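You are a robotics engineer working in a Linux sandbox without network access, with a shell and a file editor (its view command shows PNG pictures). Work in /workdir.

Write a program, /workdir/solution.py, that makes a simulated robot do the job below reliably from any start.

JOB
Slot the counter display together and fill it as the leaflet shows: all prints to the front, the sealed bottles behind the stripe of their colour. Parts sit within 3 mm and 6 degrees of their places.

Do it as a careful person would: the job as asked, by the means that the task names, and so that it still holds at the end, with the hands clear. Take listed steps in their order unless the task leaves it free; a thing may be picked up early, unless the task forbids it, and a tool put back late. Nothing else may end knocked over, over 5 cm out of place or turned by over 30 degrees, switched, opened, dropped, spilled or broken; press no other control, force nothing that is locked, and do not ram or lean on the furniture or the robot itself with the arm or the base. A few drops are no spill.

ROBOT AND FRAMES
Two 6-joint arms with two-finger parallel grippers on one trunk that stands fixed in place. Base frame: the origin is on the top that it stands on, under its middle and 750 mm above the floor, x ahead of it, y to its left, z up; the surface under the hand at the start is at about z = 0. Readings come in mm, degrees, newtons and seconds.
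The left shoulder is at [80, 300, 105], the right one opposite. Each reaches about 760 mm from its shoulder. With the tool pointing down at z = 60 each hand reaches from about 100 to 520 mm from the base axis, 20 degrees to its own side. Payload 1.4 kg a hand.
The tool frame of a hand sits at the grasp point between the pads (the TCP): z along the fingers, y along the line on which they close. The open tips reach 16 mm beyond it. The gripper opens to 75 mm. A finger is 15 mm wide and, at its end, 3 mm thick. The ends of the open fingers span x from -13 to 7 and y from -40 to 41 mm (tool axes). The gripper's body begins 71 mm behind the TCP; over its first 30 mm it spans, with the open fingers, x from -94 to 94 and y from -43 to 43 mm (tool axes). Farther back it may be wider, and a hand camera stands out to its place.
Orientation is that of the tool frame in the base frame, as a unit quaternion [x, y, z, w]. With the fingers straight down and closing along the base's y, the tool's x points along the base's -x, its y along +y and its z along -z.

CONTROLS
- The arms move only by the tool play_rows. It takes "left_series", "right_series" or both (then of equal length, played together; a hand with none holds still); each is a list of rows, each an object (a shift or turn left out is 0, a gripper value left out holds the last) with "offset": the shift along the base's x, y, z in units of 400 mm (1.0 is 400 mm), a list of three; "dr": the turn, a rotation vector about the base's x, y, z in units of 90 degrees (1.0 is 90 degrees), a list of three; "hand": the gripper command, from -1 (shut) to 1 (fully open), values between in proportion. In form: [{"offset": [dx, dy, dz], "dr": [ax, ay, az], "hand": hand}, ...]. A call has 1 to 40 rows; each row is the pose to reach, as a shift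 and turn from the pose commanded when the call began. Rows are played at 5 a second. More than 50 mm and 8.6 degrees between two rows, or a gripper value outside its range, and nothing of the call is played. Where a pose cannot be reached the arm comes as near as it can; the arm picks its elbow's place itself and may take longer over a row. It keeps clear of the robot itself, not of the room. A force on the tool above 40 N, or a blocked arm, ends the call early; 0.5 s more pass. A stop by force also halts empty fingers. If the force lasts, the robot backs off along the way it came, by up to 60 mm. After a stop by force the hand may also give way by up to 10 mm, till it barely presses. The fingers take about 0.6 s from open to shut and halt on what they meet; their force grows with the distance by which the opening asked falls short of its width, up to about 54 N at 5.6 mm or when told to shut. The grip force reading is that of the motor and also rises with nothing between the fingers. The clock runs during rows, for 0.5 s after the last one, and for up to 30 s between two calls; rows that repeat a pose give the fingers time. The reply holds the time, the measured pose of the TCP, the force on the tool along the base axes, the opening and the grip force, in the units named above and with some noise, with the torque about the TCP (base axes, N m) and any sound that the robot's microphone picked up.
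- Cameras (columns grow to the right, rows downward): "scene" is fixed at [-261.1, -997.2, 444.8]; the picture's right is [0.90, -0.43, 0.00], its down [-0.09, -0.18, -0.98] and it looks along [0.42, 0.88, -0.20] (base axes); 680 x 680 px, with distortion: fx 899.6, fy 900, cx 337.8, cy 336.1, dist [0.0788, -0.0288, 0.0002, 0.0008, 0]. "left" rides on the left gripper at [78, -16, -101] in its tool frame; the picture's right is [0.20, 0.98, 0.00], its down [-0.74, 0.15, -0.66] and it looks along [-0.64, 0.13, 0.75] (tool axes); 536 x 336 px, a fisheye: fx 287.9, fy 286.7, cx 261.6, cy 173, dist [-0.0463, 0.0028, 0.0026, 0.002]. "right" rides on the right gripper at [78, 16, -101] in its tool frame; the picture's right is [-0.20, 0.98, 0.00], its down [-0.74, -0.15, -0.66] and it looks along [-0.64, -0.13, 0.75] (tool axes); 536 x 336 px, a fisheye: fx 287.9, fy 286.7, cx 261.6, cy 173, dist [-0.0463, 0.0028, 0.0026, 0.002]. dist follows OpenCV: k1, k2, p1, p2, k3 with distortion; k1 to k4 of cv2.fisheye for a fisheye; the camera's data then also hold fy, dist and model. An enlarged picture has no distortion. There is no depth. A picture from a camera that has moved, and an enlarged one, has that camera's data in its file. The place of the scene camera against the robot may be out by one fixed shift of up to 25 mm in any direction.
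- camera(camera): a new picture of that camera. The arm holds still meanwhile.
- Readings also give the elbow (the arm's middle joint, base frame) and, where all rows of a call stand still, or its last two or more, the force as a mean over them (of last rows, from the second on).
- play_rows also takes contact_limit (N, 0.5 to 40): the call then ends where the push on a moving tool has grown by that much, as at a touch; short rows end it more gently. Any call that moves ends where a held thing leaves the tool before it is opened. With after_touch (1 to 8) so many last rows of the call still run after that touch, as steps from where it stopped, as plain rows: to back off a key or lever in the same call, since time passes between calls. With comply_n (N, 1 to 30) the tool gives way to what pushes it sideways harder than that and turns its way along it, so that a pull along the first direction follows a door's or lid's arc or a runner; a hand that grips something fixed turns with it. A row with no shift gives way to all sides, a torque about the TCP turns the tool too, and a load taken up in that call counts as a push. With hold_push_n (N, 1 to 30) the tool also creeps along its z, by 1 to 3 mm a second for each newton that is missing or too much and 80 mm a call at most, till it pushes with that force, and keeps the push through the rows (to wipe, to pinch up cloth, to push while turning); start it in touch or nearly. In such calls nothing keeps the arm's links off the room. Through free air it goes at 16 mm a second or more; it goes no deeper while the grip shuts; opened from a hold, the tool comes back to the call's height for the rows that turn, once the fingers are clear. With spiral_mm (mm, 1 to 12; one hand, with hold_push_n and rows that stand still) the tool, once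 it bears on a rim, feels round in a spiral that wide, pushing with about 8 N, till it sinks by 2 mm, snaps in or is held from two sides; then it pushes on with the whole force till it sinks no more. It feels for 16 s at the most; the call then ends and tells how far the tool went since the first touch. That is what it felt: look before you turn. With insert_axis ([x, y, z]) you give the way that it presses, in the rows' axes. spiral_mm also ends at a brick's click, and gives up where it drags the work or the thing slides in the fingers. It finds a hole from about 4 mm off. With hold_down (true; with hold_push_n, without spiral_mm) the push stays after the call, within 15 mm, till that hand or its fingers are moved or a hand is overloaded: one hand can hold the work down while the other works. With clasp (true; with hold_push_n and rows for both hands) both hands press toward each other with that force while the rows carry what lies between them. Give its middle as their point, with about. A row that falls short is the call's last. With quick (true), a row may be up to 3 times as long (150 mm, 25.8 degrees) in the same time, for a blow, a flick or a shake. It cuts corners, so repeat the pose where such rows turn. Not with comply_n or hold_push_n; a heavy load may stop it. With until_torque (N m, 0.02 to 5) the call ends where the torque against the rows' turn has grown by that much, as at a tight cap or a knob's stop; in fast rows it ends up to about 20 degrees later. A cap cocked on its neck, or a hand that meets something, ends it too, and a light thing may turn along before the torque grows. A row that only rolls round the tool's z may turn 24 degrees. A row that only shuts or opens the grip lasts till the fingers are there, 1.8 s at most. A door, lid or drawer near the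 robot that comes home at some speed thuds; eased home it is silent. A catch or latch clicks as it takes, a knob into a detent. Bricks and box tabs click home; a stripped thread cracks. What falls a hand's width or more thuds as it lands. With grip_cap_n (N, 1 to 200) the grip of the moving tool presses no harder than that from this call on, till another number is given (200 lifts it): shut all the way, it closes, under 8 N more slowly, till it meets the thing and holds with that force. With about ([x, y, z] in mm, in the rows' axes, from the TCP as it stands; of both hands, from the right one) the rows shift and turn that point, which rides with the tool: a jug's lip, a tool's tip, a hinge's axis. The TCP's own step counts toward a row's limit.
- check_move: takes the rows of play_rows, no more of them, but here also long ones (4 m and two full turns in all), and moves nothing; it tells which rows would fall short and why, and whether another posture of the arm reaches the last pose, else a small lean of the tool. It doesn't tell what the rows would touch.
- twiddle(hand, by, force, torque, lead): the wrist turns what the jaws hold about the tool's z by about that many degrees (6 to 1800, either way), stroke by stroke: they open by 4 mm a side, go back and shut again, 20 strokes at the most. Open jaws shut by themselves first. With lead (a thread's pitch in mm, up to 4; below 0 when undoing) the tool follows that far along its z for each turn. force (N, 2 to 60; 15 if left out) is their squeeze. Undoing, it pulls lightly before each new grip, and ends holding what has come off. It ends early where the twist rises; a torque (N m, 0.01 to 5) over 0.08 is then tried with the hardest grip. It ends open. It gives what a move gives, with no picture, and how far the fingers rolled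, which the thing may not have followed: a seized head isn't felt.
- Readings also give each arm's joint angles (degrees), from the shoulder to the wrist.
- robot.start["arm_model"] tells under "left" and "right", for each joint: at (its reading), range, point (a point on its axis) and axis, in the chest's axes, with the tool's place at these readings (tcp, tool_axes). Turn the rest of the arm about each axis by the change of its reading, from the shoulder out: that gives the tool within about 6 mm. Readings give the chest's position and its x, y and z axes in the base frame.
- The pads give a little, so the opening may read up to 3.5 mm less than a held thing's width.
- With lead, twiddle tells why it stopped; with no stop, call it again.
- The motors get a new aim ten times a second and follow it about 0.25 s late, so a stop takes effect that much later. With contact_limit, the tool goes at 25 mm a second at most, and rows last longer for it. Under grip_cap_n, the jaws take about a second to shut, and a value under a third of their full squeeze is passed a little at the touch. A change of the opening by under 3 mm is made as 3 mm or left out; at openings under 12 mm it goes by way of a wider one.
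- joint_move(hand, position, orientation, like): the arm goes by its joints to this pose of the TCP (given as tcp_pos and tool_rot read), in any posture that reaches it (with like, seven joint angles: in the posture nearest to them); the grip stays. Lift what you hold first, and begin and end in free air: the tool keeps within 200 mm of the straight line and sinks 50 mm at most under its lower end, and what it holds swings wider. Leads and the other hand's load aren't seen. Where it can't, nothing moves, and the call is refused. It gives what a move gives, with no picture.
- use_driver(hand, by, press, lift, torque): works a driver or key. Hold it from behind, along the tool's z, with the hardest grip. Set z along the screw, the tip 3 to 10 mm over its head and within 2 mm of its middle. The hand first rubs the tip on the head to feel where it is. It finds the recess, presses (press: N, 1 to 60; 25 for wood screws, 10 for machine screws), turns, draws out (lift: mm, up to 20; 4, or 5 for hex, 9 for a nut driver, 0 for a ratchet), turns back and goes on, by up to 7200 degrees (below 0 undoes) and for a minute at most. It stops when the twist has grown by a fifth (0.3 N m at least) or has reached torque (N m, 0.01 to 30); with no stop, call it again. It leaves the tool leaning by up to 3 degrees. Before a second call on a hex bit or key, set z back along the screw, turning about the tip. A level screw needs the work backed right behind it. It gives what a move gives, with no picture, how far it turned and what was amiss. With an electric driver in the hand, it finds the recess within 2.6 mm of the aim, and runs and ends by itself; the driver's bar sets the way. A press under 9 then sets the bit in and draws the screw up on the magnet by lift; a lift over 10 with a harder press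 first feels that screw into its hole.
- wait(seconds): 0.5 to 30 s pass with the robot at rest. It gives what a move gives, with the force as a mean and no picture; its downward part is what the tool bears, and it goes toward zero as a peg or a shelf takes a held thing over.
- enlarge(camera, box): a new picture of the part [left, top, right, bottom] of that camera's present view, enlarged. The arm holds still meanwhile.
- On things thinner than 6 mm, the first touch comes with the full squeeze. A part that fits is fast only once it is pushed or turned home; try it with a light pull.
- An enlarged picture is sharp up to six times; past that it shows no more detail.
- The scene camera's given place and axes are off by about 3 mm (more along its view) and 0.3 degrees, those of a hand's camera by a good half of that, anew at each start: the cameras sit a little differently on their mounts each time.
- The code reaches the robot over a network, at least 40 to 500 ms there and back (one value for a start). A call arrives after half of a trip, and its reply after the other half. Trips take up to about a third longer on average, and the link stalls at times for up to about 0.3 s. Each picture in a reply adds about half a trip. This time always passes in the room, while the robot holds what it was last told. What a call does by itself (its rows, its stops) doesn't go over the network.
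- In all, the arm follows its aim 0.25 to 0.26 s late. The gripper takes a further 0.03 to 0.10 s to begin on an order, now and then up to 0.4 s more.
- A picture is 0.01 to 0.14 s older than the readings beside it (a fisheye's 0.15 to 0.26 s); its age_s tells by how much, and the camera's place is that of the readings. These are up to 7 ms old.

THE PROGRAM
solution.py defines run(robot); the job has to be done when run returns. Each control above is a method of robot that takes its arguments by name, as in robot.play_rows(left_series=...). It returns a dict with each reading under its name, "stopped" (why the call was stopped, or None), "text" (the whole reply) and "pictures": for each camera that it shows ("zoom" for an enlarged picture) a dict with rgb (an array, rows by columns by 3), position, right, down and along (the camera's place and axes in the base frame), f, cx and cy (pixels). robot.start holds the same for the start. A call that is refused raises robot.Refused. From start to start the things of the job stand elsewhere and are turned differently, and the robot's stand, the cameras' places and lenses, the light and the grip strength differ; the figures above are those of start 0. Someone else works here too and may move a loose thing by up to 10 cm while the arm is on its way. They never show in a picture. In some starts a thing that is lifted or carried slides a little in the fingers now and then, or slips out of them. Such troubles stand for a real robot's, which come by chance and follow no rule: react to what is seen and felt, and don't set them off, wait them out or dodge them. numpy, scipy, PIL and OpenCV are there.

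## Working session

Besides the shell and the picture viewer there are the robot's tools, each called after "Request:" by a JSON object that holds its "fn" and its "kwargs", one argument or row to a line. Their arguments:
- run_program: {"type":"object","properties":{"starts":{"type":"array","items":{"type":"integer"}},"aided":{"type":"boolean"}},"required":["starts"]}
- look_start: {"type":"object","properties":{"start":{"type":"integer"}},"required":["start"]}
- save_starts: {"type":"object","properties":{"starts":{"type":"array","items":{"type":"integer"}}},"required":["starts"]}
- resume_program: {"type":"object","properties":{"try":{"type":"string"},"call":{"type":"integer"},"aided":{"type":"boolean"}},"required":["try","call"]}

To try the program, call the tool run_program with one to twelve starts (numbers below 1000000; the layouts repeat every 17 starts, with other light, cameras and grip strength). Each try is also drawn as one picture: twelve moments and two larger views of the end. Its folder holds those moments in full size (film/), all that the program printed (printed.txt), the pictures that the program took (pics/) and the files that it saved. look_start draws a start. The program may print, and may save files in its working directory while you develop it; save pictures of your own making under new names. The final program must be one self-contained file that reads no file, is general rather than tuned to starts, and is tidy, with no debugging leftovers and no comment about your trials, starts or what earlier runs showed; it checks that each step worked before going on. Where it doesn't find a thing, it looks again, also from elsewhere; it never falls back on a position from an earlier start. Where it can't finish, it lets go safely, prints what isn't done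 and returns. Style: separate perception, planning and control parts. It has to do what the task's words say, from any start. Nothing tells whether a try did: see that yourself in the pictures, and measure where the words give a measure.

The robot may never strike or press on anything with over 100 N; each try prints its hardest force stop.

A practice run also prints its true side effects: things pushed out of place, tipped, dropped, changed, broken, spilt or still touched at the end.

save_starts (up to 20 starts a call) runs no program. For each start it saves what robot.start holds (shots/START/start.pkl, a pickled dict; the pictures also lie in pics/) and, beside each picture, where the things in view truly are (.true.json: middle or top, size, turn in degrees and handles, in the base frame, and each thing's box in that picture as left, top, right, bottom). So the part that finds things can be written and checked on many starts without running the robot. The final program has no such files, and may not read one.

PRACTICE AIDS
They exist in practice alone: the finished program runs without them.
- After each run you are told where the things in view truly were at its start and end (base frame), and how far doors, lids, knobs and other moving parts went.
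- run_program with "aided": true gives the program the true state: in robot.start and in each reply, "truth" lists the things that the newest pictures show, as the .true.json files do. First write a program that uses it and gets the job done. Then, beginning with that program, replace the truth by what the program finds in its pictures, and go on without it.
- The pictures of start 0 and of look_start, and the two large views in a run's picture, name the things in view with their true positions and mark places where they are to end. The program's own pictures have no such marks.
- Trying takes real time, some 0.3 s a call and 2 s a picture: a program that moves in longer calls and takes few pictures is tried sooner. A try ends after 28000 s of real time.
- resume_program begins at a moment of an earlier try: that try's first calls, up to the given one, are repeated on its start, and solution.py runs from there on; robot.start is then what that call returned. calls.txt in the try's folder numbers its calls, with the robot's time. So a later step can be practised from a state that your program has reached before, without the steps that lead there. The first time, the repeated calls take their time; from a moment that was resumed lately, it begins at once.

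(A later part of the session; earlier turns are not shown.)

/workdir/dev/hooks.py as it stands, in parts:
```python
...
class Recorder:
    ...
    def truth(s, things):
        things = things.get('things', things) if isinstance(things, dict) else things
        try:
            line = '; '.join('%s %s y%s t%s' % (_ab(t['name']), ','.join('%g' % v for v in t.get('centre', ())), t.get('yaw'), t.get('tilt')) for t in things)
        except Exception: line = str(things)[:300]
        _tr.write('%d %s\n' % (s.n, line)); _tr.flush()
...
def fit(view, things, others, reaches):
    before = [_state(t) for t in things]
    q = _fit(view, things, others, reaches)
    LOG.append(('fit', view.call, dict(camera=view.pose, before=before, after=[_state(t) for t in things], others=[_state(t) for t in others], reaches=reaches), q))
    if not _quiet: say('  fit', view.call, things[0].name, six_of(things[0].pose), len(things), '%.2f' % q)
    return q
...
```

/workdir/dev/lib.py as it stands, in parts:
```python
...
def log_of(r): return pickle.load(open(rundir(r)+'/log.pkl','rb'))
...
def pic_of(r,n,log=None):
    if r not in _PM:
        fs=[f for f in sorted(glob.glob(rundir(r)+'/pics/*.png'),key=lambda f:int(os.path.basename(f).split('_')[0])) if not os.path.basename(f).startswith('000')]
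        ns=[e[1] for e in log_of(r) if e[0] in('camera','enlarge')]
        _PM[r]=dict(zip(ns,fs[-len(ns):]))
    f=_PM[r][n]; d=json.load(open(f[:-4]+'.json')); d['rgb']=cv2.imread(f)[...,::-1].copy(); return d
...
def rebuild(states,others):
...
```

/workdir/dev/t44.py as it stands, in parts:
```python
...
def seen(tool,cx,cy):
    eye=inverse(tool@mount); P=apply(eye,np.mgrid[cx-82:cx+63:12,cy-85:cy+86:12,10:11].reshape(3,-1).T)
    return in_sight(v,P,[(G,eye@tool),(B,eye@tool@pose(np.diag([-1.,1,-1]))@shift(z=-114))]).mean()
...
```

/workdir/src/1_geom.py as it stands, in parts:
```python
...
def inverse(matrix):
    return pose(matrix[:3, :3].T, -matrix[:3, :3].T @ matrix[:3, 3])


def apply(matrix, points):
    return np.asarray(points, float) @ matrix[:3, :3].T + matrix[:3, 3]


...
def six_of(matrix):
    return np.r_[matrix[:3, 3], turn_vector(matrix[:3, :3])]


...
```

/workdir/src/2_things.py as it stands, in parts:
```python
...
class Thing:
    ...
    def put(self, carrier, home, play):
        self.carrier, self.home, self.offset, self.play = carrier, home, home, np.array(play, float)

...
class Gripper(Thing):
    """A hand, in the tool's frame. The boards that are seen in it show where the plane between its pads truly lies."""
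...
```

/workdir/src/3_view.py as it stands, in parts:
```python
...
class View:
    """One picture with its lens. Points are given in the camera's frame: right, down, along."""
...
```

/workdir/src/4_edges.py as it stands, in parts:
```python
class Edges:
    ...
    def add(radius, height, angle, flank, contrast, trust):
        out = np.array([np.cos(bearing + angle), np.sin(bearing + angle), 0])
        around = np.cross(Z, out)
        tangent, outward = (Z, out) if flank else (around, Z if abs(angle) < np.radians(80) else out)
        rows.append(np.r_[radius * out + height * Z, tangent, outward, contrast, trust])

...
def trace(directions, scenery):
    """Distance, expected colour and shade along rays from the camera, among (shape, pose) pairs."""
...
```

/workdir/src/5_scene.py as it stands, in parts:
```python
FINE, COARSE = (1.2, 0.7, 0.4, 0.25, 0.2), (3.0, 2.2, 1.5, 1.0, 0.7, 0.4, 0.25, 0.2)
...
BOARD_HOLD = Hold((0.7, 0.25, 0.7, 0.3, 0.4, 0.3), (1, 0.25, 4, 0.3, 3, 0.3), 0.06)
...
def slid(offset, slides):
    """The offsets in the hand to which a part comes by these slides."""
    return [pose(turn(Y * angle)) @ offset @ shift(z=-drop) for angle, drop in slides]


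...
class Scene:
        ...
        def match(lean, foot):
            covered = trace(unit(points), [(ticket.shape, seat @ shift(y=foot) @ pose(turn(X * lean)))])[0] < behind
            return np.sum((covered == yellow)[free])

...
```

View /workdir/v/a.png

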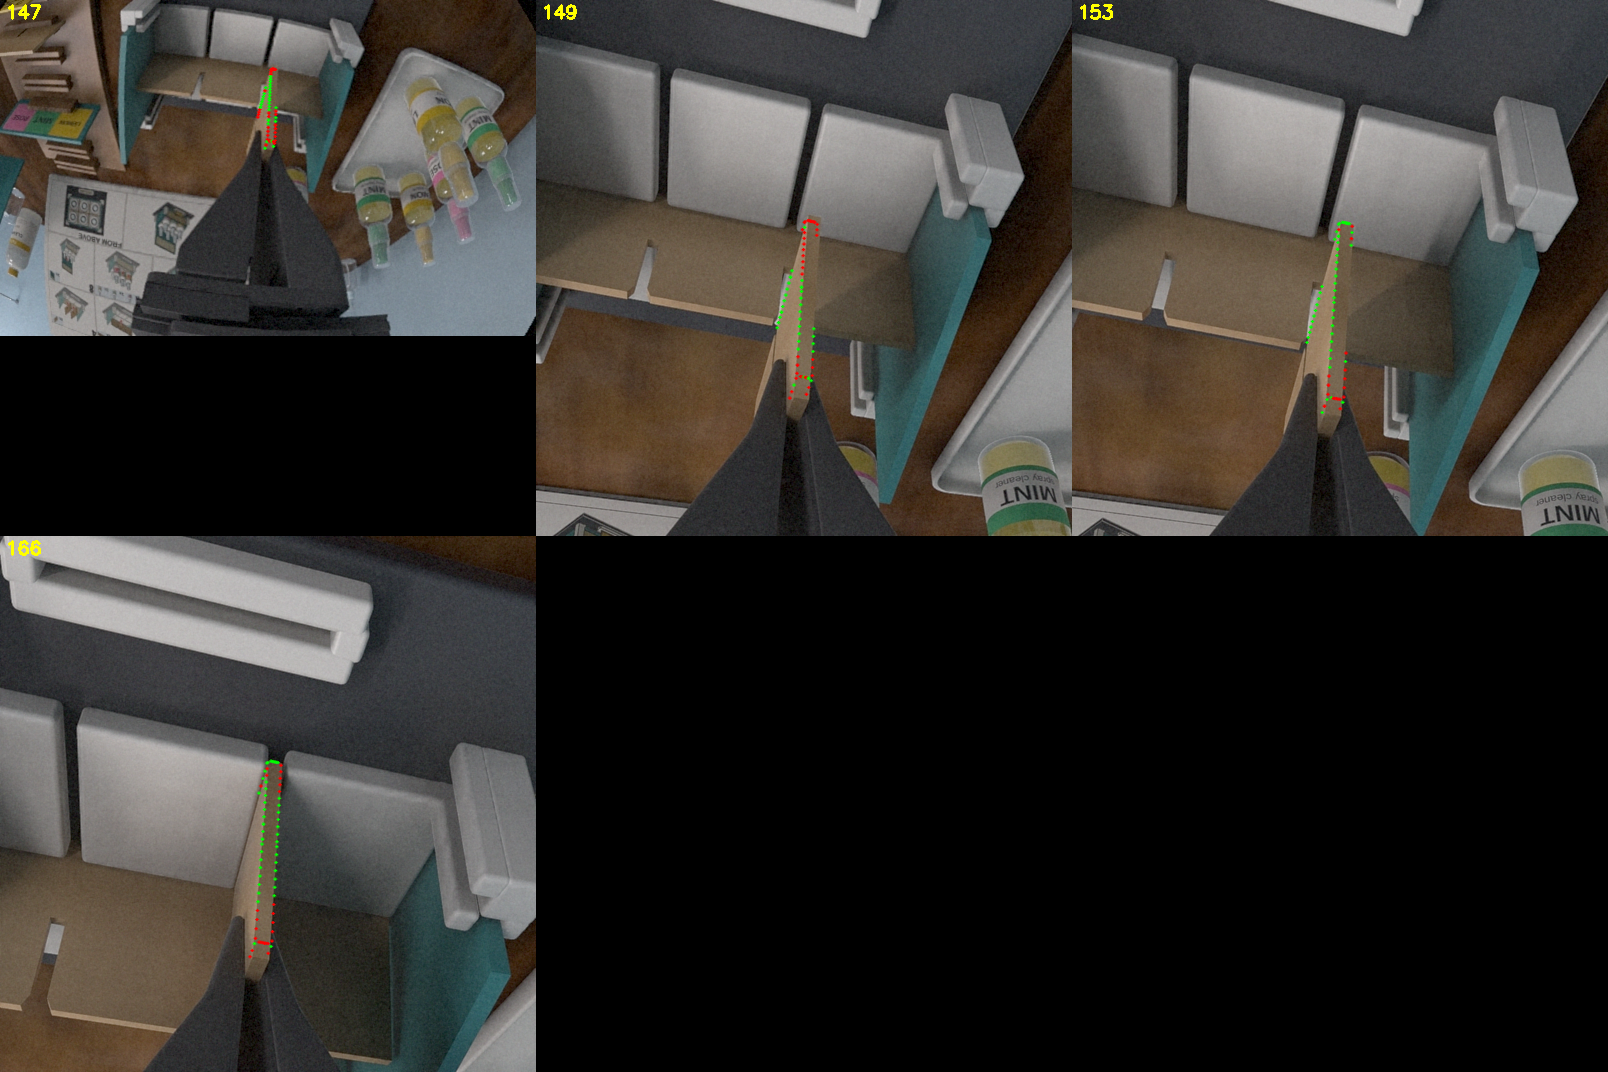

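```bash
cd /workdir; cat > dev/t73.py <<'E'
from lib import *
r=sys.argv[1]; L=log_of(r)
for n in map(int,sys.argv[2:]):
    es=[e for e in L if e[0]=='fit' and e[1]==n and e[2]['before'][0]['carrier']=='gripper']
    e=es[0]; v=View(pic_of(r,n)); v.pose=e[2]['camera']
    e2=es[1] if len(es)>1 else es[0]
    T,O=rebuild(e2[2]['before'],e2[2]['others']); t=T[0]; taken=t.offset.copy()
    hand=Gripper(); hand.offset=t.carrier.offset; t.carrier=hand
    res=[]
    for ang in (-12,-8,-4,0,4,8,12):
        for drop in (0,3,6):
            g=slid(taken,[(ang,drop)])[0]; t.put(hand,g,BOARD_HOLD.slid)
            q=fit(v,[t],O,FINE)
            d=t.offset@inverse(taken)
            res.append((q,ang,drop,six_of(inverse(taken)@t.offset)[[0,2,4]].round(1).tolist()))
    print(n); 
    for x in sorted(res,reverse=True)[:7]: print('  %.2f'%x[0],x[1:])
E
cd dev; OMP_NUM_THREADS=1 python3 t73.py 030_start73 149 153 155 159 166
```

```text
149
  0.60 (8, 0, [-4.8, -1.6, 6.8])
  0.50 (4, 0, [-2.9, -2.0, 3.8])
  0.47 (0, 3, [-0.8, -2.9, 0.8])
  0.45 (0, 6, [0.1, -3.6, 0.0])
  0.45 (-12, 6, [9.9, 0.7, -11.9])
  0.43 (-12, 0, [8.9, 5.0, -11.8])
  0.43 (-12, 3, [9.3, 3.0, -11.8])
153
  0.49 (4, 0, [-3.1, -1.9, 4.0])
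  0.48 (8, 0, [-5.5, -1.9, 7.5])
  0.44 (0, 3, [-0.6, -3.0, 0.7])
  0.43 (0, 6, [0.1, -3.5, -0.0])
  0.40 (-12, 6, [10.0, 0.9, -12.0])
  0.40 (-12, 3, [9.4, 2.8, -11.8])
  0.40 (0, 0, [-0.4, -1.2, 0.5])
155
  0.41 (4, 0, [-3.1, -1.8, 4.0])
  0.39 (8, 0, [-6.1, -2.3, 8.1])
  0.36 (0, 3, [-0.6, -3.1, 0.6])
  0.33 (4, 3, [-3.1, -3.5, 3.8])
  0.30 (0, 0, [-0.1, -0.2, 0.2])
  0.27 (0, 6, [-0.1, -4.5, 0.1])
  0.26 (12, 0, [-9.8, -4.5, 11.9])
159
  0.40 (8, 0, [-5.4, -1.8, 7.3])
  0.38 (4, 0, [-2.9, -1.9, 3.8])
  0.35 (0, 3, [-0.7, -2.9, 0.7])
  0.30 (4, 3, [-2.9, -3.5, 3.7])
  0.27 (0, 0, [-0.4, -0.5, 0.4])
  0.22 (12, 0, [-10.1, -4.8, 12.2])
  0.22 (4, 6, [-3.3, -7.1, 3.8])
166
  0.36 (8, 0, [-4.9, -1.7, 7.0])
  0.31 (8, 3, [-5.6, -5.7, 7.0])
  0.31 (0, 3, [-0.6, -3.1, 0.6])
  0.29 (4, 3, [-3.2, -4.7, 4.0])
  0.28 (8, 6, [-5.8, -8.5, 6.8])
  0.27 (4, 0, [-3.1, -2.0, 4.1])
  0.26 (4, 6, [-3.4, -7.9, 3.9])
```

```bash
cd /workdir; cat dev/jumps.py; python3 - <<'E'
import pickle
L=pickle.load(open('runs/030_start73/log.pkl','rb'))
for e in L:
    if e[1] in (143,144) and e[0] not in('fit',):
        print(e[0],e[1],e[2]); print(e[3]['text'][:700]); 
        t=e[3]['truth']; t=t.get('things',t) if isinstance(t,dict) else t
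        print([x for x in t if 'short' in x['name']])
E
```

```text
# things that jumped in the plane at constant height: jumps.py RUNPREFIX
import sys,pickle,glob,numpy as np
for d in sorted(glob.glob('/workdir/runs/%s_start*'%sys.argv[1]),key=lambda d:int(d.split('start')[-1])):
    try: L=pickle.load(open(d+'/log.pkl','rb'))
    except Exception: continue
    seen={}; out=[]
    for name,n,kw,rep in L:
        if name=='fit' or 'truth' not in rep: continue
        for t in rep['truth']:
            if t.get('yaw') is None or 'centre' not in t: continue
            c=np.array(t['centre']); k=t['name']
            if not any(w in k for w in('sealed','base','board','divider','ticket','rack','tray')): continue
            low=('sealed' in k and c[2]<66 and t['tilt']==0) or any(w in k for w in ('base','rack','tray'))
            if not low: continue
            old=seen.setdefault(k,[])
            if all(np.linalg.norm(c-o)>6 for o in old):
                if len(old)>=(2 if 'sealed' in k else 1): out.append('%d %s %s was %s'%(n,k,c,[o.tolist() for o in old]))
                old.append(c)
    print(d.split('/')[-1],out[:4])
play_rows 143 {'left_series': [{'offset': [np.float64(0.0), np.float64(0.0), np.float64(0.0)], 'dr': [np.float64(0.0), np.float64(0.0), np.float64(0.0)], 'hand': -1.0}, {'offset': [np.float64(0.0), np.float64(0.0), np.float64(0.0)], 'dr': [np.float64(0.0), np.float64(0.0), np.float64(0.0)]}], 'grip_cap_n': 200}
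time_s: 226.4
left_tcp_pos: [296.9, 61.2, 56.8]
left_tool_rot: [0.691, 0.708, -0.109, 0.098]
left_contact_force: [-0.2, 1.8, 0.4]
left_mean force: [-0.6, 0.73, 0.3]
left_ft_torque: [-0.01, -0.03, -0.07]
left_opening: 2.1
left_grasp_force: 58.3
left_joint angles: [44.1, 12.1, 0.0, 105.9, 50.7, 77.5, -43.2]
left_elbow: [114.1, 247.9, 362.9]
right_tcp_pos: [468.8, -161.1, 198.4]
right_tool_rot: [-0.564, 0.594, 0.405, 0.405]
right_contact_force: [-0.1, -0.3, -0.4]
right_mean force: [0.44, -0.39, -0.39]
right_ft_torque: [-0.05, -0.04, 0.02]
right_opening: 3.4
right_grasp_force: 57.6
right_joint angles: [-0.3, 30.3, 0.0, 64.9, 81.8, 20.1, -85.3]
right_elbow: [213.1, -301.1, 333.0]
left joints allo
[{'name': 'short divider', 'centre': [267.0, 40.0, 33.0], 'size': [86.0, 3.0, 50.0], 'yaw': -90.0, 'tilt': 0, 'foot_top_z': [8.0, 58.0]}, {'name': 'short divider', 'centre': [301.0, 40.0, 33.0], 'size': [86.0, 3.0, 50.0], 'yaw': -90.0, 'tilt': 1, 'foot_top_z': [8.0, 58.0]}]
play_rows 144 {'left_series': [{'offset': [np.float64(0.0012157316611464352), np.float64(0.0022428629837207836), np.float64(0.030270833367713336)], 'dr': [np.float64(-0.0028725426523769507), np.float64(-0.0006423370491693227), np.float64(0.0007552152276381068)]}, {'offset': [np.float64(0.000964968456319042), np.float64(0.003055358698377404), np.float64(0.04732741776418173)], 'dr': [np.float64(-0.0016797359817891464), np.float64(-0.0016605027369598717), np.float64(0.00107301733957933)]}, {'offset': [np.float64(0.000704646733677663), np.float64(0.0038787890044730488), np.float64(0.06436456065925768)], 'dr': [np.float64(-0.0004829853068147377), np.float64(-0.002675113376129673), np.float64(0.0013912271845283872)]}, {'offset': [np.float64(1.919979725713006e-05), np.float64(0.004291324096641205), np.float64(0.08139925238313751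)], 'dr': [np.float64(9.370178618042804e-05), np.float64(-0.0030765851362024475), np.float64(0.0015220700712938221)]}, {'offset': [np.float64(1.919979725713006e-05), np.float64(0.004291324096641205), np.float64(0.08139925238313751)], 'dr': [np.float64(9.370178618042804e-05), np.float64(-0.0030765851362024475), np.float64(0.0015220700712938221)]}]}
time_s: 228.0
left_tcp_pos: [297.5, 62.4, 83.3]
left_tool_rot: [0.692, 0.708, -0.105, 0.096]
left_contact_force: [1.1, -0.2, -1.7]
left_ft_torque: [-0.03, -0.02, -0.02]
left_opening: 2.1
left_grasp_force: 58.6
left_joint angles: [44.2, 11.1, 0.0, 100.9, 56.8, 78.0, -43.3]
left_elbow: [111.0, 251.0, 364.2]
right_tcp_pos: [468.8, -161.1, 198.4]
right_tool_rot: [-0.564, 0.594, 0.405, 0.405]
right_contact_force: [1.1, 0.1, 0.6]
right_ft_torque: [-0.06, 0.0, 0.02]
right_opening: 3.4
right_grasp_force: 58.1
right_joint angles: [-0.3, 30.3, 0.0, 64.9, 81.8, 20.1, -85.3]
right_elbow: [213.1, -301.1, 333.0]
left joints allow a turn about the tool's z of: [70.0, -170.0]
chest position: [-0.1, 0.1, 104
[{'name': 'short divider', 'centre': [267.0, 40.0, 33.0], 'size': [86.0, 3.0, 50.0], 'yaw': -90.0, 'tilt': 0, 'foot_top_z': [8.0, 58.0]}, {'name': 'short divider', 'centre': [302.0, 42.0, 54.0], 'size': [86.0, 3.0, 50.0], 'yaw': -90.0, 'tilt': 9, 'foot_top_z': [23.0, 85.0]}]
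```

```bash
cd /workdir; cat > dev/t74.py <<'E'
# in-hand jumps of held things
import sys,pickle,glob,numpy as np
from scipy.spatial.transform import Rotation as R
tot=0
for d in sorted(glob.glob('/workdir/runs/0[23]*_start*')):
    if d.split('/')[-1][:3]<'021': continue
    try: L=pickle.load(open(d+'/log.pkl','rb'))
    except Exception: continue
    out=[]
    for side in ('left','right'):
        last=None; pos=None
        for name,n,kw,rep in L:
            if name=='fit' or 'truth' not in rep or side+'_tcp_pos' not in rep: continue
            if rep[side+'_grasp_force']<15 or rep[side+'_opening']<0.5: last=None; continue
            p=np.array(rep[side+'_tcp_pos']); M=R.from_quat(rep[side+'_tool_rot'])
            c=[(np.linalg.norm(np.array(t['centre'])-p),t) for t in rep['truth'] if t.get('yaw') is not None and any(w in t['name'] for w in('sealed','board','divider','ticket'))]
            if last is not None: c=[(np.linalg.norm(M.inv().apply(np.array(t['centre'])-p)-last[1]),t) for _,t in c if t['name']==last[0]]
            elif side=='right': c=[x for x in c if 'sign' in x[1]['name']]
            else: c=[(np.linalg.norm(np.cross(M.inv().apply(np.array(t['centre'])-p),[0,0,1])*[1,.2,1])+.1*a,t) for a,t in c]
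            if not c: continue
            t=min(c,key=lambda x:x[0])[1]; rel=M.inv().apply(np.array(t['centre'])-p)
            if last is not None:
                j=rel-last[1]; moved=np.linalg.norm(p-last[3])
                if np.linalg.norm(j[[0,2]])>(3.2 if 'sealed' not in t['name'] else 5) and np.linalg.norm(j)<30 and not(moved>60 and np.linalg.norm(j)<5.5) and moved>0.3:
                    out.append('%d %s d%s t%d>%d z%d m%d F%d'%(n,''.join(w[0] for w in t['name'].split()),j.round().astype(int).tolist(),last[2],t['tilt'],t['centre'][2],moved,np.linalg.norm(rep[side+'_contact_force'])))
            last=(t['name'],rel,t['tilt'],p)
    tot+=1
    if out: print(d.split('/')[-1],' | '.join(out[:5]))
print(tot)
E
python3 dev/t74.py | cut -c1-330
```

```text
021_start0 45 ssb d[8, 2, -5] t0>0 z113 m282 F2 | 71 ssb d[10, -5, -5] t0>1 z111 m195 F4 | 153 sd d[10, -1, -5] t0>0 z104 m198 F4 | 196 sd d[11, -2, -5] t0>1 z109 m150 F6 | 282 srs d[1, -3, -5] t0>5 z194 m248 F1
021_start10 102 ssb d[-5, 3, 1] t0>0 z112 m198 F3 | 126 ld d[-5, -3, -2] t1>1 z126 m217 F7 | 154 sd d[-7, -2, -1] t0>1 z106 m205 F2 | 191 sd d[-8, 0, -1] t0>1 z106 m162 F4 | 489 pt d[-3, -4, -3] t0>5 z55 m209 F1
021_start11 45 ssb d[-10, -2, 1] t0>0 z113 m301 F3 | 72 ssb d[-12, 11, 3] t0>1 z110 m200 F4 | 104 ld d[-10, -3, -1] t0>1 z128 m225 F2 | 144 sd d[-13, -1, 1] t1>0 z104 m214 F5 | 185 sd d[-15, 4, 1] t0>0 z102 m168 F3
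021_start2 483 tsb d[2, 1, -3] t8>3 z142 m14 F7 | 505 tsb d[2, 1, -5] t9>4 z141 m13 F6 | 527 tsb d[2, 1, -4] t10>5 z140 m13 F8 | 549 tsb d[1, 1, -3] t12>7 z138 m13 F7 | 571 tsb d[0, 2, -5] t11>6 z139 m13 F7
021_start4 40 ssb d[4, 6, 1] t1>1 z109 m286 F3 | 138 ld d[5, 1, 0] t1>1 z128 m212 F4 | 255 sfb d[7, 0, -1] t1>1 z105 m235 F3 | 363 sls d[-9, 2, 1] t1>2 z193 m160 F1 | 426 sms d[5, 5, -3] t0>6 z197 m286 F1
021_start5 31 tsb d[-8, 4, 1] t1>2 z123 m155 F11 | 385 tsb d[16, -9, -1] t2>1 z171 m380 F7
021_start6 32 tsb d[5, 4, 0] t1>2 z121 m151 F10 | 421 tsb d[-9, -1, 4] t2>2 z168 m371 F9
021_start7 67 ssb d[6, -1, 3] t1>1 z102 m198 F4 | 440 sd d[4, 0, -4] t0>1 z107 m160 F3 | 480 sfb d[2, 0, 5] t0>1 z93 m5 F3
021_start8 41 ssb d[-5, -3, 1] t1>1 z114 m296 F5 | 66 ssb d[-7, 7, 2] t0>1 z111 m200 F3 | 91 ld d[-6, -2, -2] t1>1 z128 m221 F4 | 119 sd d[-7, -1, 1] t0>1 z106 m208 F4 | 227 sd d[-9, 1, 1] t0>1 z105 m161 F2
021_start9 43 ssb d[8, -1, -1] t1>0 z110 m284 F3 | 74 ssb d[11, -6, -6] t0>0 z111 m196 F4 | 127 sd d[12, -1, -4] t0>0 z105 m199 F2 | 177 sd d[17, -3, -1] t0>4 z100 m154 F2 | 303 sms d[5, -10, -4] t0>3 z194 m243 F4
025_start1 375 sd d[-3, 0, -5] t2>11 z56 m11 F11 | 31 tsb d[-9, 0, 3] t1>1 z125 m155 F6 | 438 tsb d[8, 0, -3] t1>1 z136 m156 F3
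025_start13 71 ssb d[4, -2, -3] t3>1 z112 m186 F5 | 169 sd d[5, 1, -3] t0>1 z104 m129 F4 | 32 tsb d[7, 2, -1] t1>2 z123 m150 F13 | 415 tsb d[-12, -1, 5] t2>2 z165 m373 F9
025_start14 42 ssb d[10, 2, -5] t2>0 z111 m259 F3 | 71 ssb d[14, -8, -5] t5>1 z112 m181 F4 | 113 ld d[7, 3, -2] t0>0 z128 m172 F2 | 147 sd d[14, -1, -5] t0>1 z105 m165 F4 | 188 sd d[17, -3, -5] t0>0 z105 m120 F3
025_start15 454 tsb d[4, 8, 3] t1>2 z164 m370 F10
025_start16 489 tsb d[-5, 6, 6] t1>3 z164 m371 F8
025_start17 45 ssb d[9, 2, -5] t1>0 z112 m259 F3 | 72 ssb d[11, -4, -5] t3>1 z109 m178 F4 | 98 ld d[6, 2, -2] t0>1 z129 m173 F4 | 134 sd d[11, 0, -4] t0>1 z106 m166 F3 | 184 sd d[13, -2, -5] t0>0 z105 m120 F4
025_start24 74 ssb d[5, -3, -3] t4>1 z110 m182 F3 | 162 sd d[4, -1, -3] t0>0 z106 m122 F4
025_start25 68 ssb d[-5, 8, 2] t1>1 z111 m184 F5 | 129 sd d[-6, 1, 0] t0>1 z106 m176 F3 | 191 sd d[-7, 3, 1] t1>0 z107 m128 F6 | 265 srs d[-5, 8, 1] t0>9 z190 m295 F0 | 330 sls d[8, 8, -1] t1>8 z194 m168 F3
025_start27 71 ssb d[-4, 5, 0] t1>0 z111 m182 F3 | 415 tsb d[26, -6, -4] t4>6 z153 m381 F8
025_start28 44 ssb d[-6, 0, 1] t0>0 z112 m270 F3 | 71 ssb d[-8, 13, 3] t1>1 z111 m182 F3 | 98 ld d[-8, -2, -2] t0>1 z128 m181 F2 | 132 sd d[-10, 3, 2] t0>1 z105 m178 F3 | 174 sd d[-2, 1, -2] t1>1 z52 m3 F25
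025_start29 369 srs d[4, 5, -3] t1>11 z191 m241 F1 | 31 tsb d[-9, 6, 2] t1>2 z129 m155 F9 | 538 tsb d[17, -12, -2] t2>3 z161 m388 F8 | 562 tsb d[-1, -2, -4] t1>0 z105 m27 F3
026_start34 44 ssb d[8, 3, -5] t2>1 z112 m259 F3 | 76 ssb d[12, -5, -4] t4>1 z108 m177 F3 | 103 ld d[6, 3, -3] t0>0 z130 m173 F3 | 133 sd d[11, -1, -5] t0>1 z104 m164 F3 | 188 sd d[13, -2, -5] t0>0 z105 m123 F3
026_start35 31 tsb d[-10, -1, 2] t1>1 z129 m154 F6 | 435 tsb d[18, -3, -2] t1>2 z167 m378 F7
026_start37 33 tsb d[6, -3, -3] t2>6 z115 m153 F7 | 460 tsb d[3, 4, 2] t6>6 z160 m373 F7
026_start38 95 ld d[6, 1, 0] t0>0 z131 m175 F3 | 198 sfb d[7, 0, -1] t1>0 z108 m209 F2 | 298 sls d[-7, 1, 0] t1>2 z194 m158 F1 | 370 sms d[8, 4, -3] t1>6 z192 m283 F2 | 484 pt d[7, 1, -1] t1>6 z56 m184 F2
026_start39 33 tsb d[-8, 4, 1] t1>2 z124 m151 F5 | 482 tsb d[15, -8, -1] t2>1 z169 m372 F6
026_start40 33 tsb d[5, 3, -3] t1>2 z128 m149 F7 | 393 tsb d[-8, -3, 4] t2>2 z167 m371 F3
026_start41 174 sd d[5, 0, -4] t0>0 z104 m123 F3 | 283 sms d[4, 0, 19] t0>1 z66 m21 F6
026_start42 69 ssb d[-5, 9, 1] t1>0 z112 m185 F3 | 126 sd d[-6, 0, 0] t0>1 z104 m175 F4 | 173 sd d[-7, 2, 0] t0>0 z106 m130 F4 | 249 srs d[10, 8, -1] t0>8 z191 m227 F5 | 315 sls d[7, 7, -1] t0>8 z192 m166 F1
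026_start43 46 ssb d[9, 1, -5] t1>0 z109 m260 F4 | 74 ssb d[12, -5, -4] t4>1 z109 m178 F5 | 144 sd d[12, -2, -4] t0>1 z105 m167 F1 | 194 sd d[15, -2, -3] t0>0 z102 m125 F3 | 364 srs d[7, -10, -5] t1>7 z195 m283 F1
026_start44 76 ssb d[-4, 5, 0] t1>1 z112 m179 F4 | 33 tsb d[-14, 2, 4] t1>2 z132 m154 F6 | 428 tsb d[26, -6, -3] t1>2 z165 m377 F8
026_start45 43 ssb d[-8, -2, 1] t0>0 z113 m272 F2 | 73 ssb d[-7, 13, 3] t1>1 z108 m181 F3 | 106 ld d[-8, -2, -1] t1>1 z128 m182 F4 | 134 sd d[-10, 2, 0] t0>1 z105 m181 F3 | 180 sd d[-13, 5, 1] t0>1 z107 m131 F3
027_start45 395 sls d[6, 10, 1] t1>11 z189 m279 F1 | 453 sms d[17, -9, 14] t90>3 z73 m142 F1 | 471 sms d[-6, 2, 3] t1>12 z189 m318 F0
028_start46 70 ssb d[1, -2, 5] t1>1 z137 m73 F3 | 71 ssb d[-3, 5, -2] t1>1 z105 m185 F3 | 33 tsb d[-10, 7, 2] t1>2 z131 m154 F7 | 446 tsb d[16, -12, -3] t1>3 z166 m382 F8
028_start47 165 sd d[5, -1, -3] t0>0 z104 m127 F5 | 33 tsb d[7, 2, -3] t1>2 z128 m148 F7 | 429 tsb d[-10, 0, 4] t2>2 z164 m366 F8
028_start48 43 ssb d[10, 1, -4] t2>1 z113 m256 F3 | 72 ssb d[14, -7, -5] t5>1 z112 m177 F3 | 100 ld d[7, 2, -2] t0>0 z128 m176 F4 | 132 sd d[14, -1, -4] t0>1 z103 m166 F4 | 174 sd d[16, -3, -5] t0>0 z107 m119 F3
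028_start49 466 tsb d[4, 7, 3] t1>2 z165 m368 F9
028_start50 492 tsb d[-5, 5, 7] t1>2 z170 m368 F8
028_start51 44 ssb d[9, 2, -4] t1>0 z113 m258 F3 | 69 ssb d[11, -5, -4] t4>1 z109 m176 F4 | 97 ld d[6, 2, -2] t0>0 z126 m174 F3 | 124 sd d[10, -1, -5] t1>1 z105 m168 F4 | 165 sd d[13, -2, -5] t0>1 z106 m123 F4
028_start52 32 tsb d[-9, -2, 2] t1>2 z126 m155 F8 | 578 tsb d[8, 1, -2] t2>1 z140 m159 F5
028_start54 116 ld d[2, 1, 5] t0>1 z42 m5 F3 | 486 tsb d[3, 5, 3] t1>1 z164 m369 F9
028_start56 33 tsb d[-6, 6, 0] t1>4 z118 m154 F9 | 544 tsb d[7, -5, -1] t5>5 z123 m154 F3
028_start57 33 tsb d[5, 3, -3] t1>2 z125 m148 F2 | 433 tsb d[-8, -1, 5] t2>3 z159 m366 F0
028_start59 92 ssb d[-5, 8, 3] t1>1 z111 m181 F2 | 120 ld d[-5, -1, -2] t0>0 z129 m180 F3 | 154 sd d[-6, 0, 1] t0>1 z104 m173 F3 | 192 sd d[-7, 3, 1] t0>0 z107 m127 F4 | 264 srs d[1, 1, 19] t0>1 z70 m25 F4
029_start60 43 ssb d[8, 1, -4] t1>0 z112 m263 F4 | 76 ssb d[12, -6, -5] t4>1 z113 m178 F3 | 138 sd d[11, -1, -4] t0>1 z107 m168 F4 | 176 sd d[14, -2, -4] t0>1 z106 m124 F3 | 290 sms d[-4, -1, -8] t0>29 z134 m41 F5
029_start61 82 ssb d[-3, 5, 0] t1>0 z112 m179 F4 | 205 sd d[-6, 2, -1] t0>0 z106 m124 F4 | 33 tsb d[-14, 2, 4] t1>1 z136 m155 F6 | 495 tsb d[26, -6, -3] t1>1 z171 m381 F7
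029_start62 46 ssb d[-7, -1, 2] t1>1 z111 m270 F3 | 74 ssb d[-8, 13, 4] t1>1 z110 m182 F3 | 100 ld d[-7, -2, -1] t0>1 z129 m183 F3 | 134 sd d[-10, 2, 1] t0>1 z106 m179 F3 | 173 sd d[-12, 6, 1] t1>0 z105 m133 F4
029_start63 245 srs d[5, 5, -2] t0>12 z192 m240 F1 | 425 sls d[-5, -1, 3] t90>89 z44 m65 F1 | 33 tsb d[-9, 6, 2] t1>2 z124 m154 F12 | 479 tsb d[16, -11, -2] t2>3 z160 m380 F7 | 542 tsb d[-3, 2, 2] t3>2 z159 m23 F8
029_start64 135 sd d[6, 0, 0] t1>4 z100 m173 F5 | 181 sd d[7, 0, -1] t1>3 z101 m132 F4 | 468 sms d[-5, -7, -3] t90>88 z40 m167 F2 | 481 sms d[-2, 3, -8] t90>2 z77 m101 F2 | 33 tsb d[6, 2, -3] t0>1 z128 m148 F7
029_start65 45 ssb d[10, 1, -5] t2>1 z116 m256 F3 | 72 ssb d[13, -7, -5] t5>1 z107 m182 F4 | 97 ld d[7, 3, -1] t0>0 z128 m174 F4 | 130 sd d[13, -1, -3] t0>1 z103 m165 F4 | 166 sd d[17, -3, -4] t1>0 z106 m119 F5
029_start66 71 ssb d[4, 1, 6] t1>1 z104 m175 F3 | 460 tsb d[10, 8, 1] t1>5 z164 m365 F8
029_start68 45 ssb d[8, 2, -4] t2>0 z112 m256 F3 | 72 ssb d[12, -6, -4] t4>1 z112 m177 F4 | 97 ld d[6, 2, -2] t0>0 z128 m170 F4 | 124 sd d[10, 0, -4] t1>1 z106 m164 F3 | 158 sd d[13, -2, -4] t0>0 z105 m121 F4
029_start69 470 sls d[7, -2, -1] t90>2 z73 m112 F1 | 33 tsb d[-9, -2, 2] t1>1 z127 m154 F7 | 511 tsb d[18, -3, -2] t1>2 z167 m380 F13
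029_start70 439 sbt d[-7, -2, -8] t0>0 z6 m10 F2
029_start71 445 srs d[11, -3, 5] t92>3 z70 m114 F1 | 483 tsb d[3, 5, 2] t3>4 z160 m377 F9
030_start67 417 tsb d[-4, 4, 5] t2>3 z157 m366 F2
030_start72 41 ssb d[3, 0, 4] t1>2 z72 m26 F2 | 43 ssb d[3, 5, -1] t2>1 z108 m259 F3 | 221 sfb d[6, 0, -1] t1>1 z106 m207 F2 | 327 sls d[-8, 1, 1] t1>2 z191 m157 F0 | 393 sms d[6, 5, -3] t0>5 z190 m275 F1
030_start73 144 sd d[2, 0, 5] t1>9 z54 m26 F2 | 33 tsb d[-9, 4, 1] t1>3 z125 m157 F6 | 302 tsb d[7, -5, -1] t2>2 z144 m159 F2
030_start74 33 tsb d[5, 4, -1] t2>2 z126 m151 F7 | 434 tsb d[-8, -3, 5] t2>3 z165 m362 F7
030_start75 68 ssb d[4, -2, -3] t4>1 z110 m184 F4 | 163 sd d[5, 0, -3] t0>0 z105 m125 F3
030_start76 70 ssb d[-5, 8, 2] t1>0 z110 m179 F2 | 134 sd d[-6, 1, 1] t0>0 z106 m175 F3 | 183 sd d[-7, 2, 1] t0>1 z105 m129 F3 | 345 srs d[-5, 9, 1] t1>11 z190 m289 F1 | 400 sls d[8, 8, -1] t1>11 z188 m153 F1
030_start77 45 ssb d[8, 0, -5] t1>1 z112 m258 F4 | 82 ssb d[11, -4, -5] t3>0 z112 m176 F4 | 146 sd d[13, -1, -4] t0>1 z107 m168 F3 | 195 sd d[15, -2, -5] t0>0 z104 m125 F1 | 268 srs d[6, -9, -4] t0>3 z190 m282 F0
030_start78 181 sd d[-6, 2, -1] t0>1 z105 m128 F5 | 358 srs d[-5, 7, 0] t0>13 z194 m313 F2 | 30 tsb d[0, 2, 4] t0>1 z121 m22 F3 | 31 tsb d[-12, 0, 1] t1>2 z122 m154 F6 | 447 tsb d[27, -6, -2] t2>2 z164 m385 F8
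030_start79 42 ssb d[-7, -1, 2] t0>0 z111 m272 F3 | 71 ssb d[-7, 11, 2] t1>1 z113 m182 F3 | 110 ld d[-7, -1, -2] t0>1 z125 m187 F3 | 140 sd d[-10, 2, 1] t0>1 z107 m178 F2 | 181 sd d[-12, 6, 1] t0>1 z105 m131 F2
030_start80 74 ssb d[-4, 5, -2] t2>1 z112 m186 F4 | 108 ld d[2, 0, 4] t0>0 z119 m5 F2 | 253 srs d[-8, 6, 1] t0>0 z190 m246 F1 | 33 tsb d[-8, 5, 0] t1>1 z130 m152 F6 | 442 tsb d[16, -11, -2] t1>2 z164 m383 F9
030_start81 75 ssb d[1, 0, 6] t0>0 z92 m8 F3 | 171 sd d[5, 0, -3] t0>1 z105 m126 F5 | 212 sfb d[3, 2, 4] t1>1 z98 m212 F2 | 32 tsb d[6, 2, -1] t1>2 z126 m151 F6
030_start82 43 ssb d[10, 1, -4] t2>1 z113 m258 F4 | 68 ssb d[14, -8, -4] t6>0 z111 m181 F4 | 103 ld d[7, 3, -1] t1>1 z128 m172 F4 | 136 sd d[13, -1, -4] t1>2 z104 m164 F4 | 174 sd d[17, -3, -5] t0>0 z106 m119 F5
75
```

```bash
cd /workdir; cat > dev/t75.py <<'E'
# seen against true height of held boards low in their seats
import glob,re,sys,collections,numpy as np
seat={2:('ssb',55),3:('ssb',55),4:('ld',37),5:('sd',37),6:('sd',37),7:('sfb',38),15:('pt',28),14:('tsb',105)}
out=collections.defaultdict(list)
for r in sorted(glob.glob('/workdir/runs/0[23]*_start*')):
    if r.split('/')[-1][:3]<'025': continue
    try: tr=open(r+'/trace.txt').read().split('\n'); T={int(l.split()[0]):l for l in open(r+'/truth.txt')}
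    except Exception: continue
    step=None; n=0
    for l in tr:
        if l.startswith('STEP'): step=int(l.split()[1])
        m=re.match(r'  best_of (\d+)',l)
        if m: n=int(m.group(1))
        if l.startswith('    at [') and step in seat and n in T:
            a=np.array(l.split('[')[1].split(']')[0].split(),float); z=max(a[2],a[5])
            if z>14: continue
            c=[[float(v) for v in x.split()[1].split(',')]+[float(x.split()[3][1:])] for x in T[n].split(' ',1)[1].strip().split('; ') if x.split()[0]==seat[step][0]]
            c=[p for p in c if p[1]>150]
            if step in(3,6): c=sorted(c,key=lambda p:p[1])
            else: c=sorted(c,key=lambda p:-p[1])
            if c: out[seat[step][0]].append((z-(c[0][2]-seat[step][1]),c[0][2]-seat[step][1],z,c[0][3],r.split('/')[-1],n))
for k,v in out.items():
    b=np.array([x[0] for x in v]); print(k,len(v),np.percentile(b,[0,1,5,50,95,99,100]).round(1))
    s=sorted(v); seen=set()
    for x in s[:4]+s[-12:]:
        if x[4] not in seen: print('    %.1f true %g seen %.1f tilt %g'%x[:4],x[4:]); seen.add(x[4])
E
python3 dev/t75.py
```

```text
ssb 145 [-1.8 -1.7 -0.3  1.6  3.5  7.4  7.9]
    -1.8 true 0 seen -1.8 tilt 1 ('025_start1', 97)
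    -1.7 true 1 seen -0.7 tilt 2 ('025_start24', 59)
    3.4 true -1 seen 2.4 tilt 0 ('029_start61', 95)
    3.5 true -1 seen 2.5 tilt 0 ('026_start39', 57)
    3.7 true -1 seen 2.7 tilt 0 ('030_start73', 58)
    7.3 true -1 seen 6.3 tilt 0 ('028_start56', 63)
ld 244 [-2.1 -1.5 -0.7  0.8  2.2  4.7  4.9]
    -2.1 true 1 seen -1.1 tilt 1 ('025_start24', 112)
    -1.5 true 2 seen 0.5 tilt 2 ('025_start29', 112)
    -1.4 true 13 seen 11.6 tilt 0 ('025_start13', 109)
    2.2 true 0 seen 2.2 tilt 0 ('029_start67', 113)
    2.2 true 0 seen 2.2 tilt 1 ('028_start59', 135)
    2.3 true 0 seen 2.3 tilt 0 ('025_start14', 133)
    2.3 true 10 seen 12.3 tilt 1 ('026_start36', 116)
    3.7 true 7 seen 10.7 tilt 1 ('028_start54', 119)
sd 470 [-19.9 -15.5  -8.9   0.7   2.4   2.7   3.2]
    -19.9 true 17 seen -2.9 tilt 16 ('025_start1', 378)
    -16.2 true 16 seen -0.2 tilt 6 ('025_start29', 311)
    2.6 true 3 seen 5.6 tilt 4 ('030_start73', 172)
    2.6 true 9 seen 11.6 tilt 1 ('029_start61', 181)
    3.0 true 1 seen 4.0 tilt 2 ('025_start28', 188)
sfb 74 [-6.9 -4.  -1.7  0.4  3.   3.5  3.6]
    -6.9 true 1 seen -5.9 tilt 3 ('025_start1', 426)
    -2.9 true 1 seen -1.9 tilt 1 ('025_start24', 213)
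    -1.8 true 0 seen -1.8 tilt 0 ('025_start25', 242)
    -1.8 true 0 seen -1.8 tilt 0 ('025_start29', 347)
    2.6 true 0 seen 2.6 tilt 0 ('029_start67', 279)
    2.6 true 0 seen 2.6 tilt 0 ('029_start71', 208)
    2.9 true 0 seen 2.9 tilt 0 ('029_start60', 231)
    2.9 true 0 seen 2.9 tilt 1 ('026_start42', 222)
tsb 67 [-5.9 -5.3 -3.8  0.4  5.   6.5  6.6]
    -5.9 true 4 seen -1.9 tilt 3 ('029_start63', 530)
    -5.0 true 3 seen -2.0 tilt 2 ('030_start67', 492)
    -4.3 true 1 seen -3.3 tilt 2 ('029_start70', 501)
    -4.1 true 1 seen -3.1 tilt 1 ('029_start71', 562)
    3.2 true 0 seen 3.2 tilt 1 ('030_start74', 469)
    3.4 true 0 seen 3.4 tilt 0 ('029_start68', 503)
    3.5 true 0 seen 3.5 tilt 0 ('028_start49', 504)
    4.1 true 0 seen 4.1 tilt 0 ('028_start47', 468)
    4.2 true 0 seen 4.2 tilt 1 ('028_start50', 528)
    4.8 true 0 seen 4.8 tilt 0 ('030_start72', 484)
pt 196 [-3.1 -2.5 -1.6  0.5  1.9  2.1  2.3]
    -3.1 true 15 seen 11.9 tilt 5 ('025_start24', 480)
    -2.0 true 13 seen 11.0 tilt 5 ('025_start25', 535)
    1.8 true 12 seen 13.8 tilt 5 ('028_start50', 553)
    1.9 true 0 seen 1.9 tilt 6 ('026_start38', 499)
    1.9 true 9 seen 10.9 tilt 5 ('028_start51', 478)
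    2.0 true 0 seen 2.0 tilt 5 ('029_start61', 567)
    2.0 true 0 seen 2.0 tilt 5 ('030_start77', 521)
```

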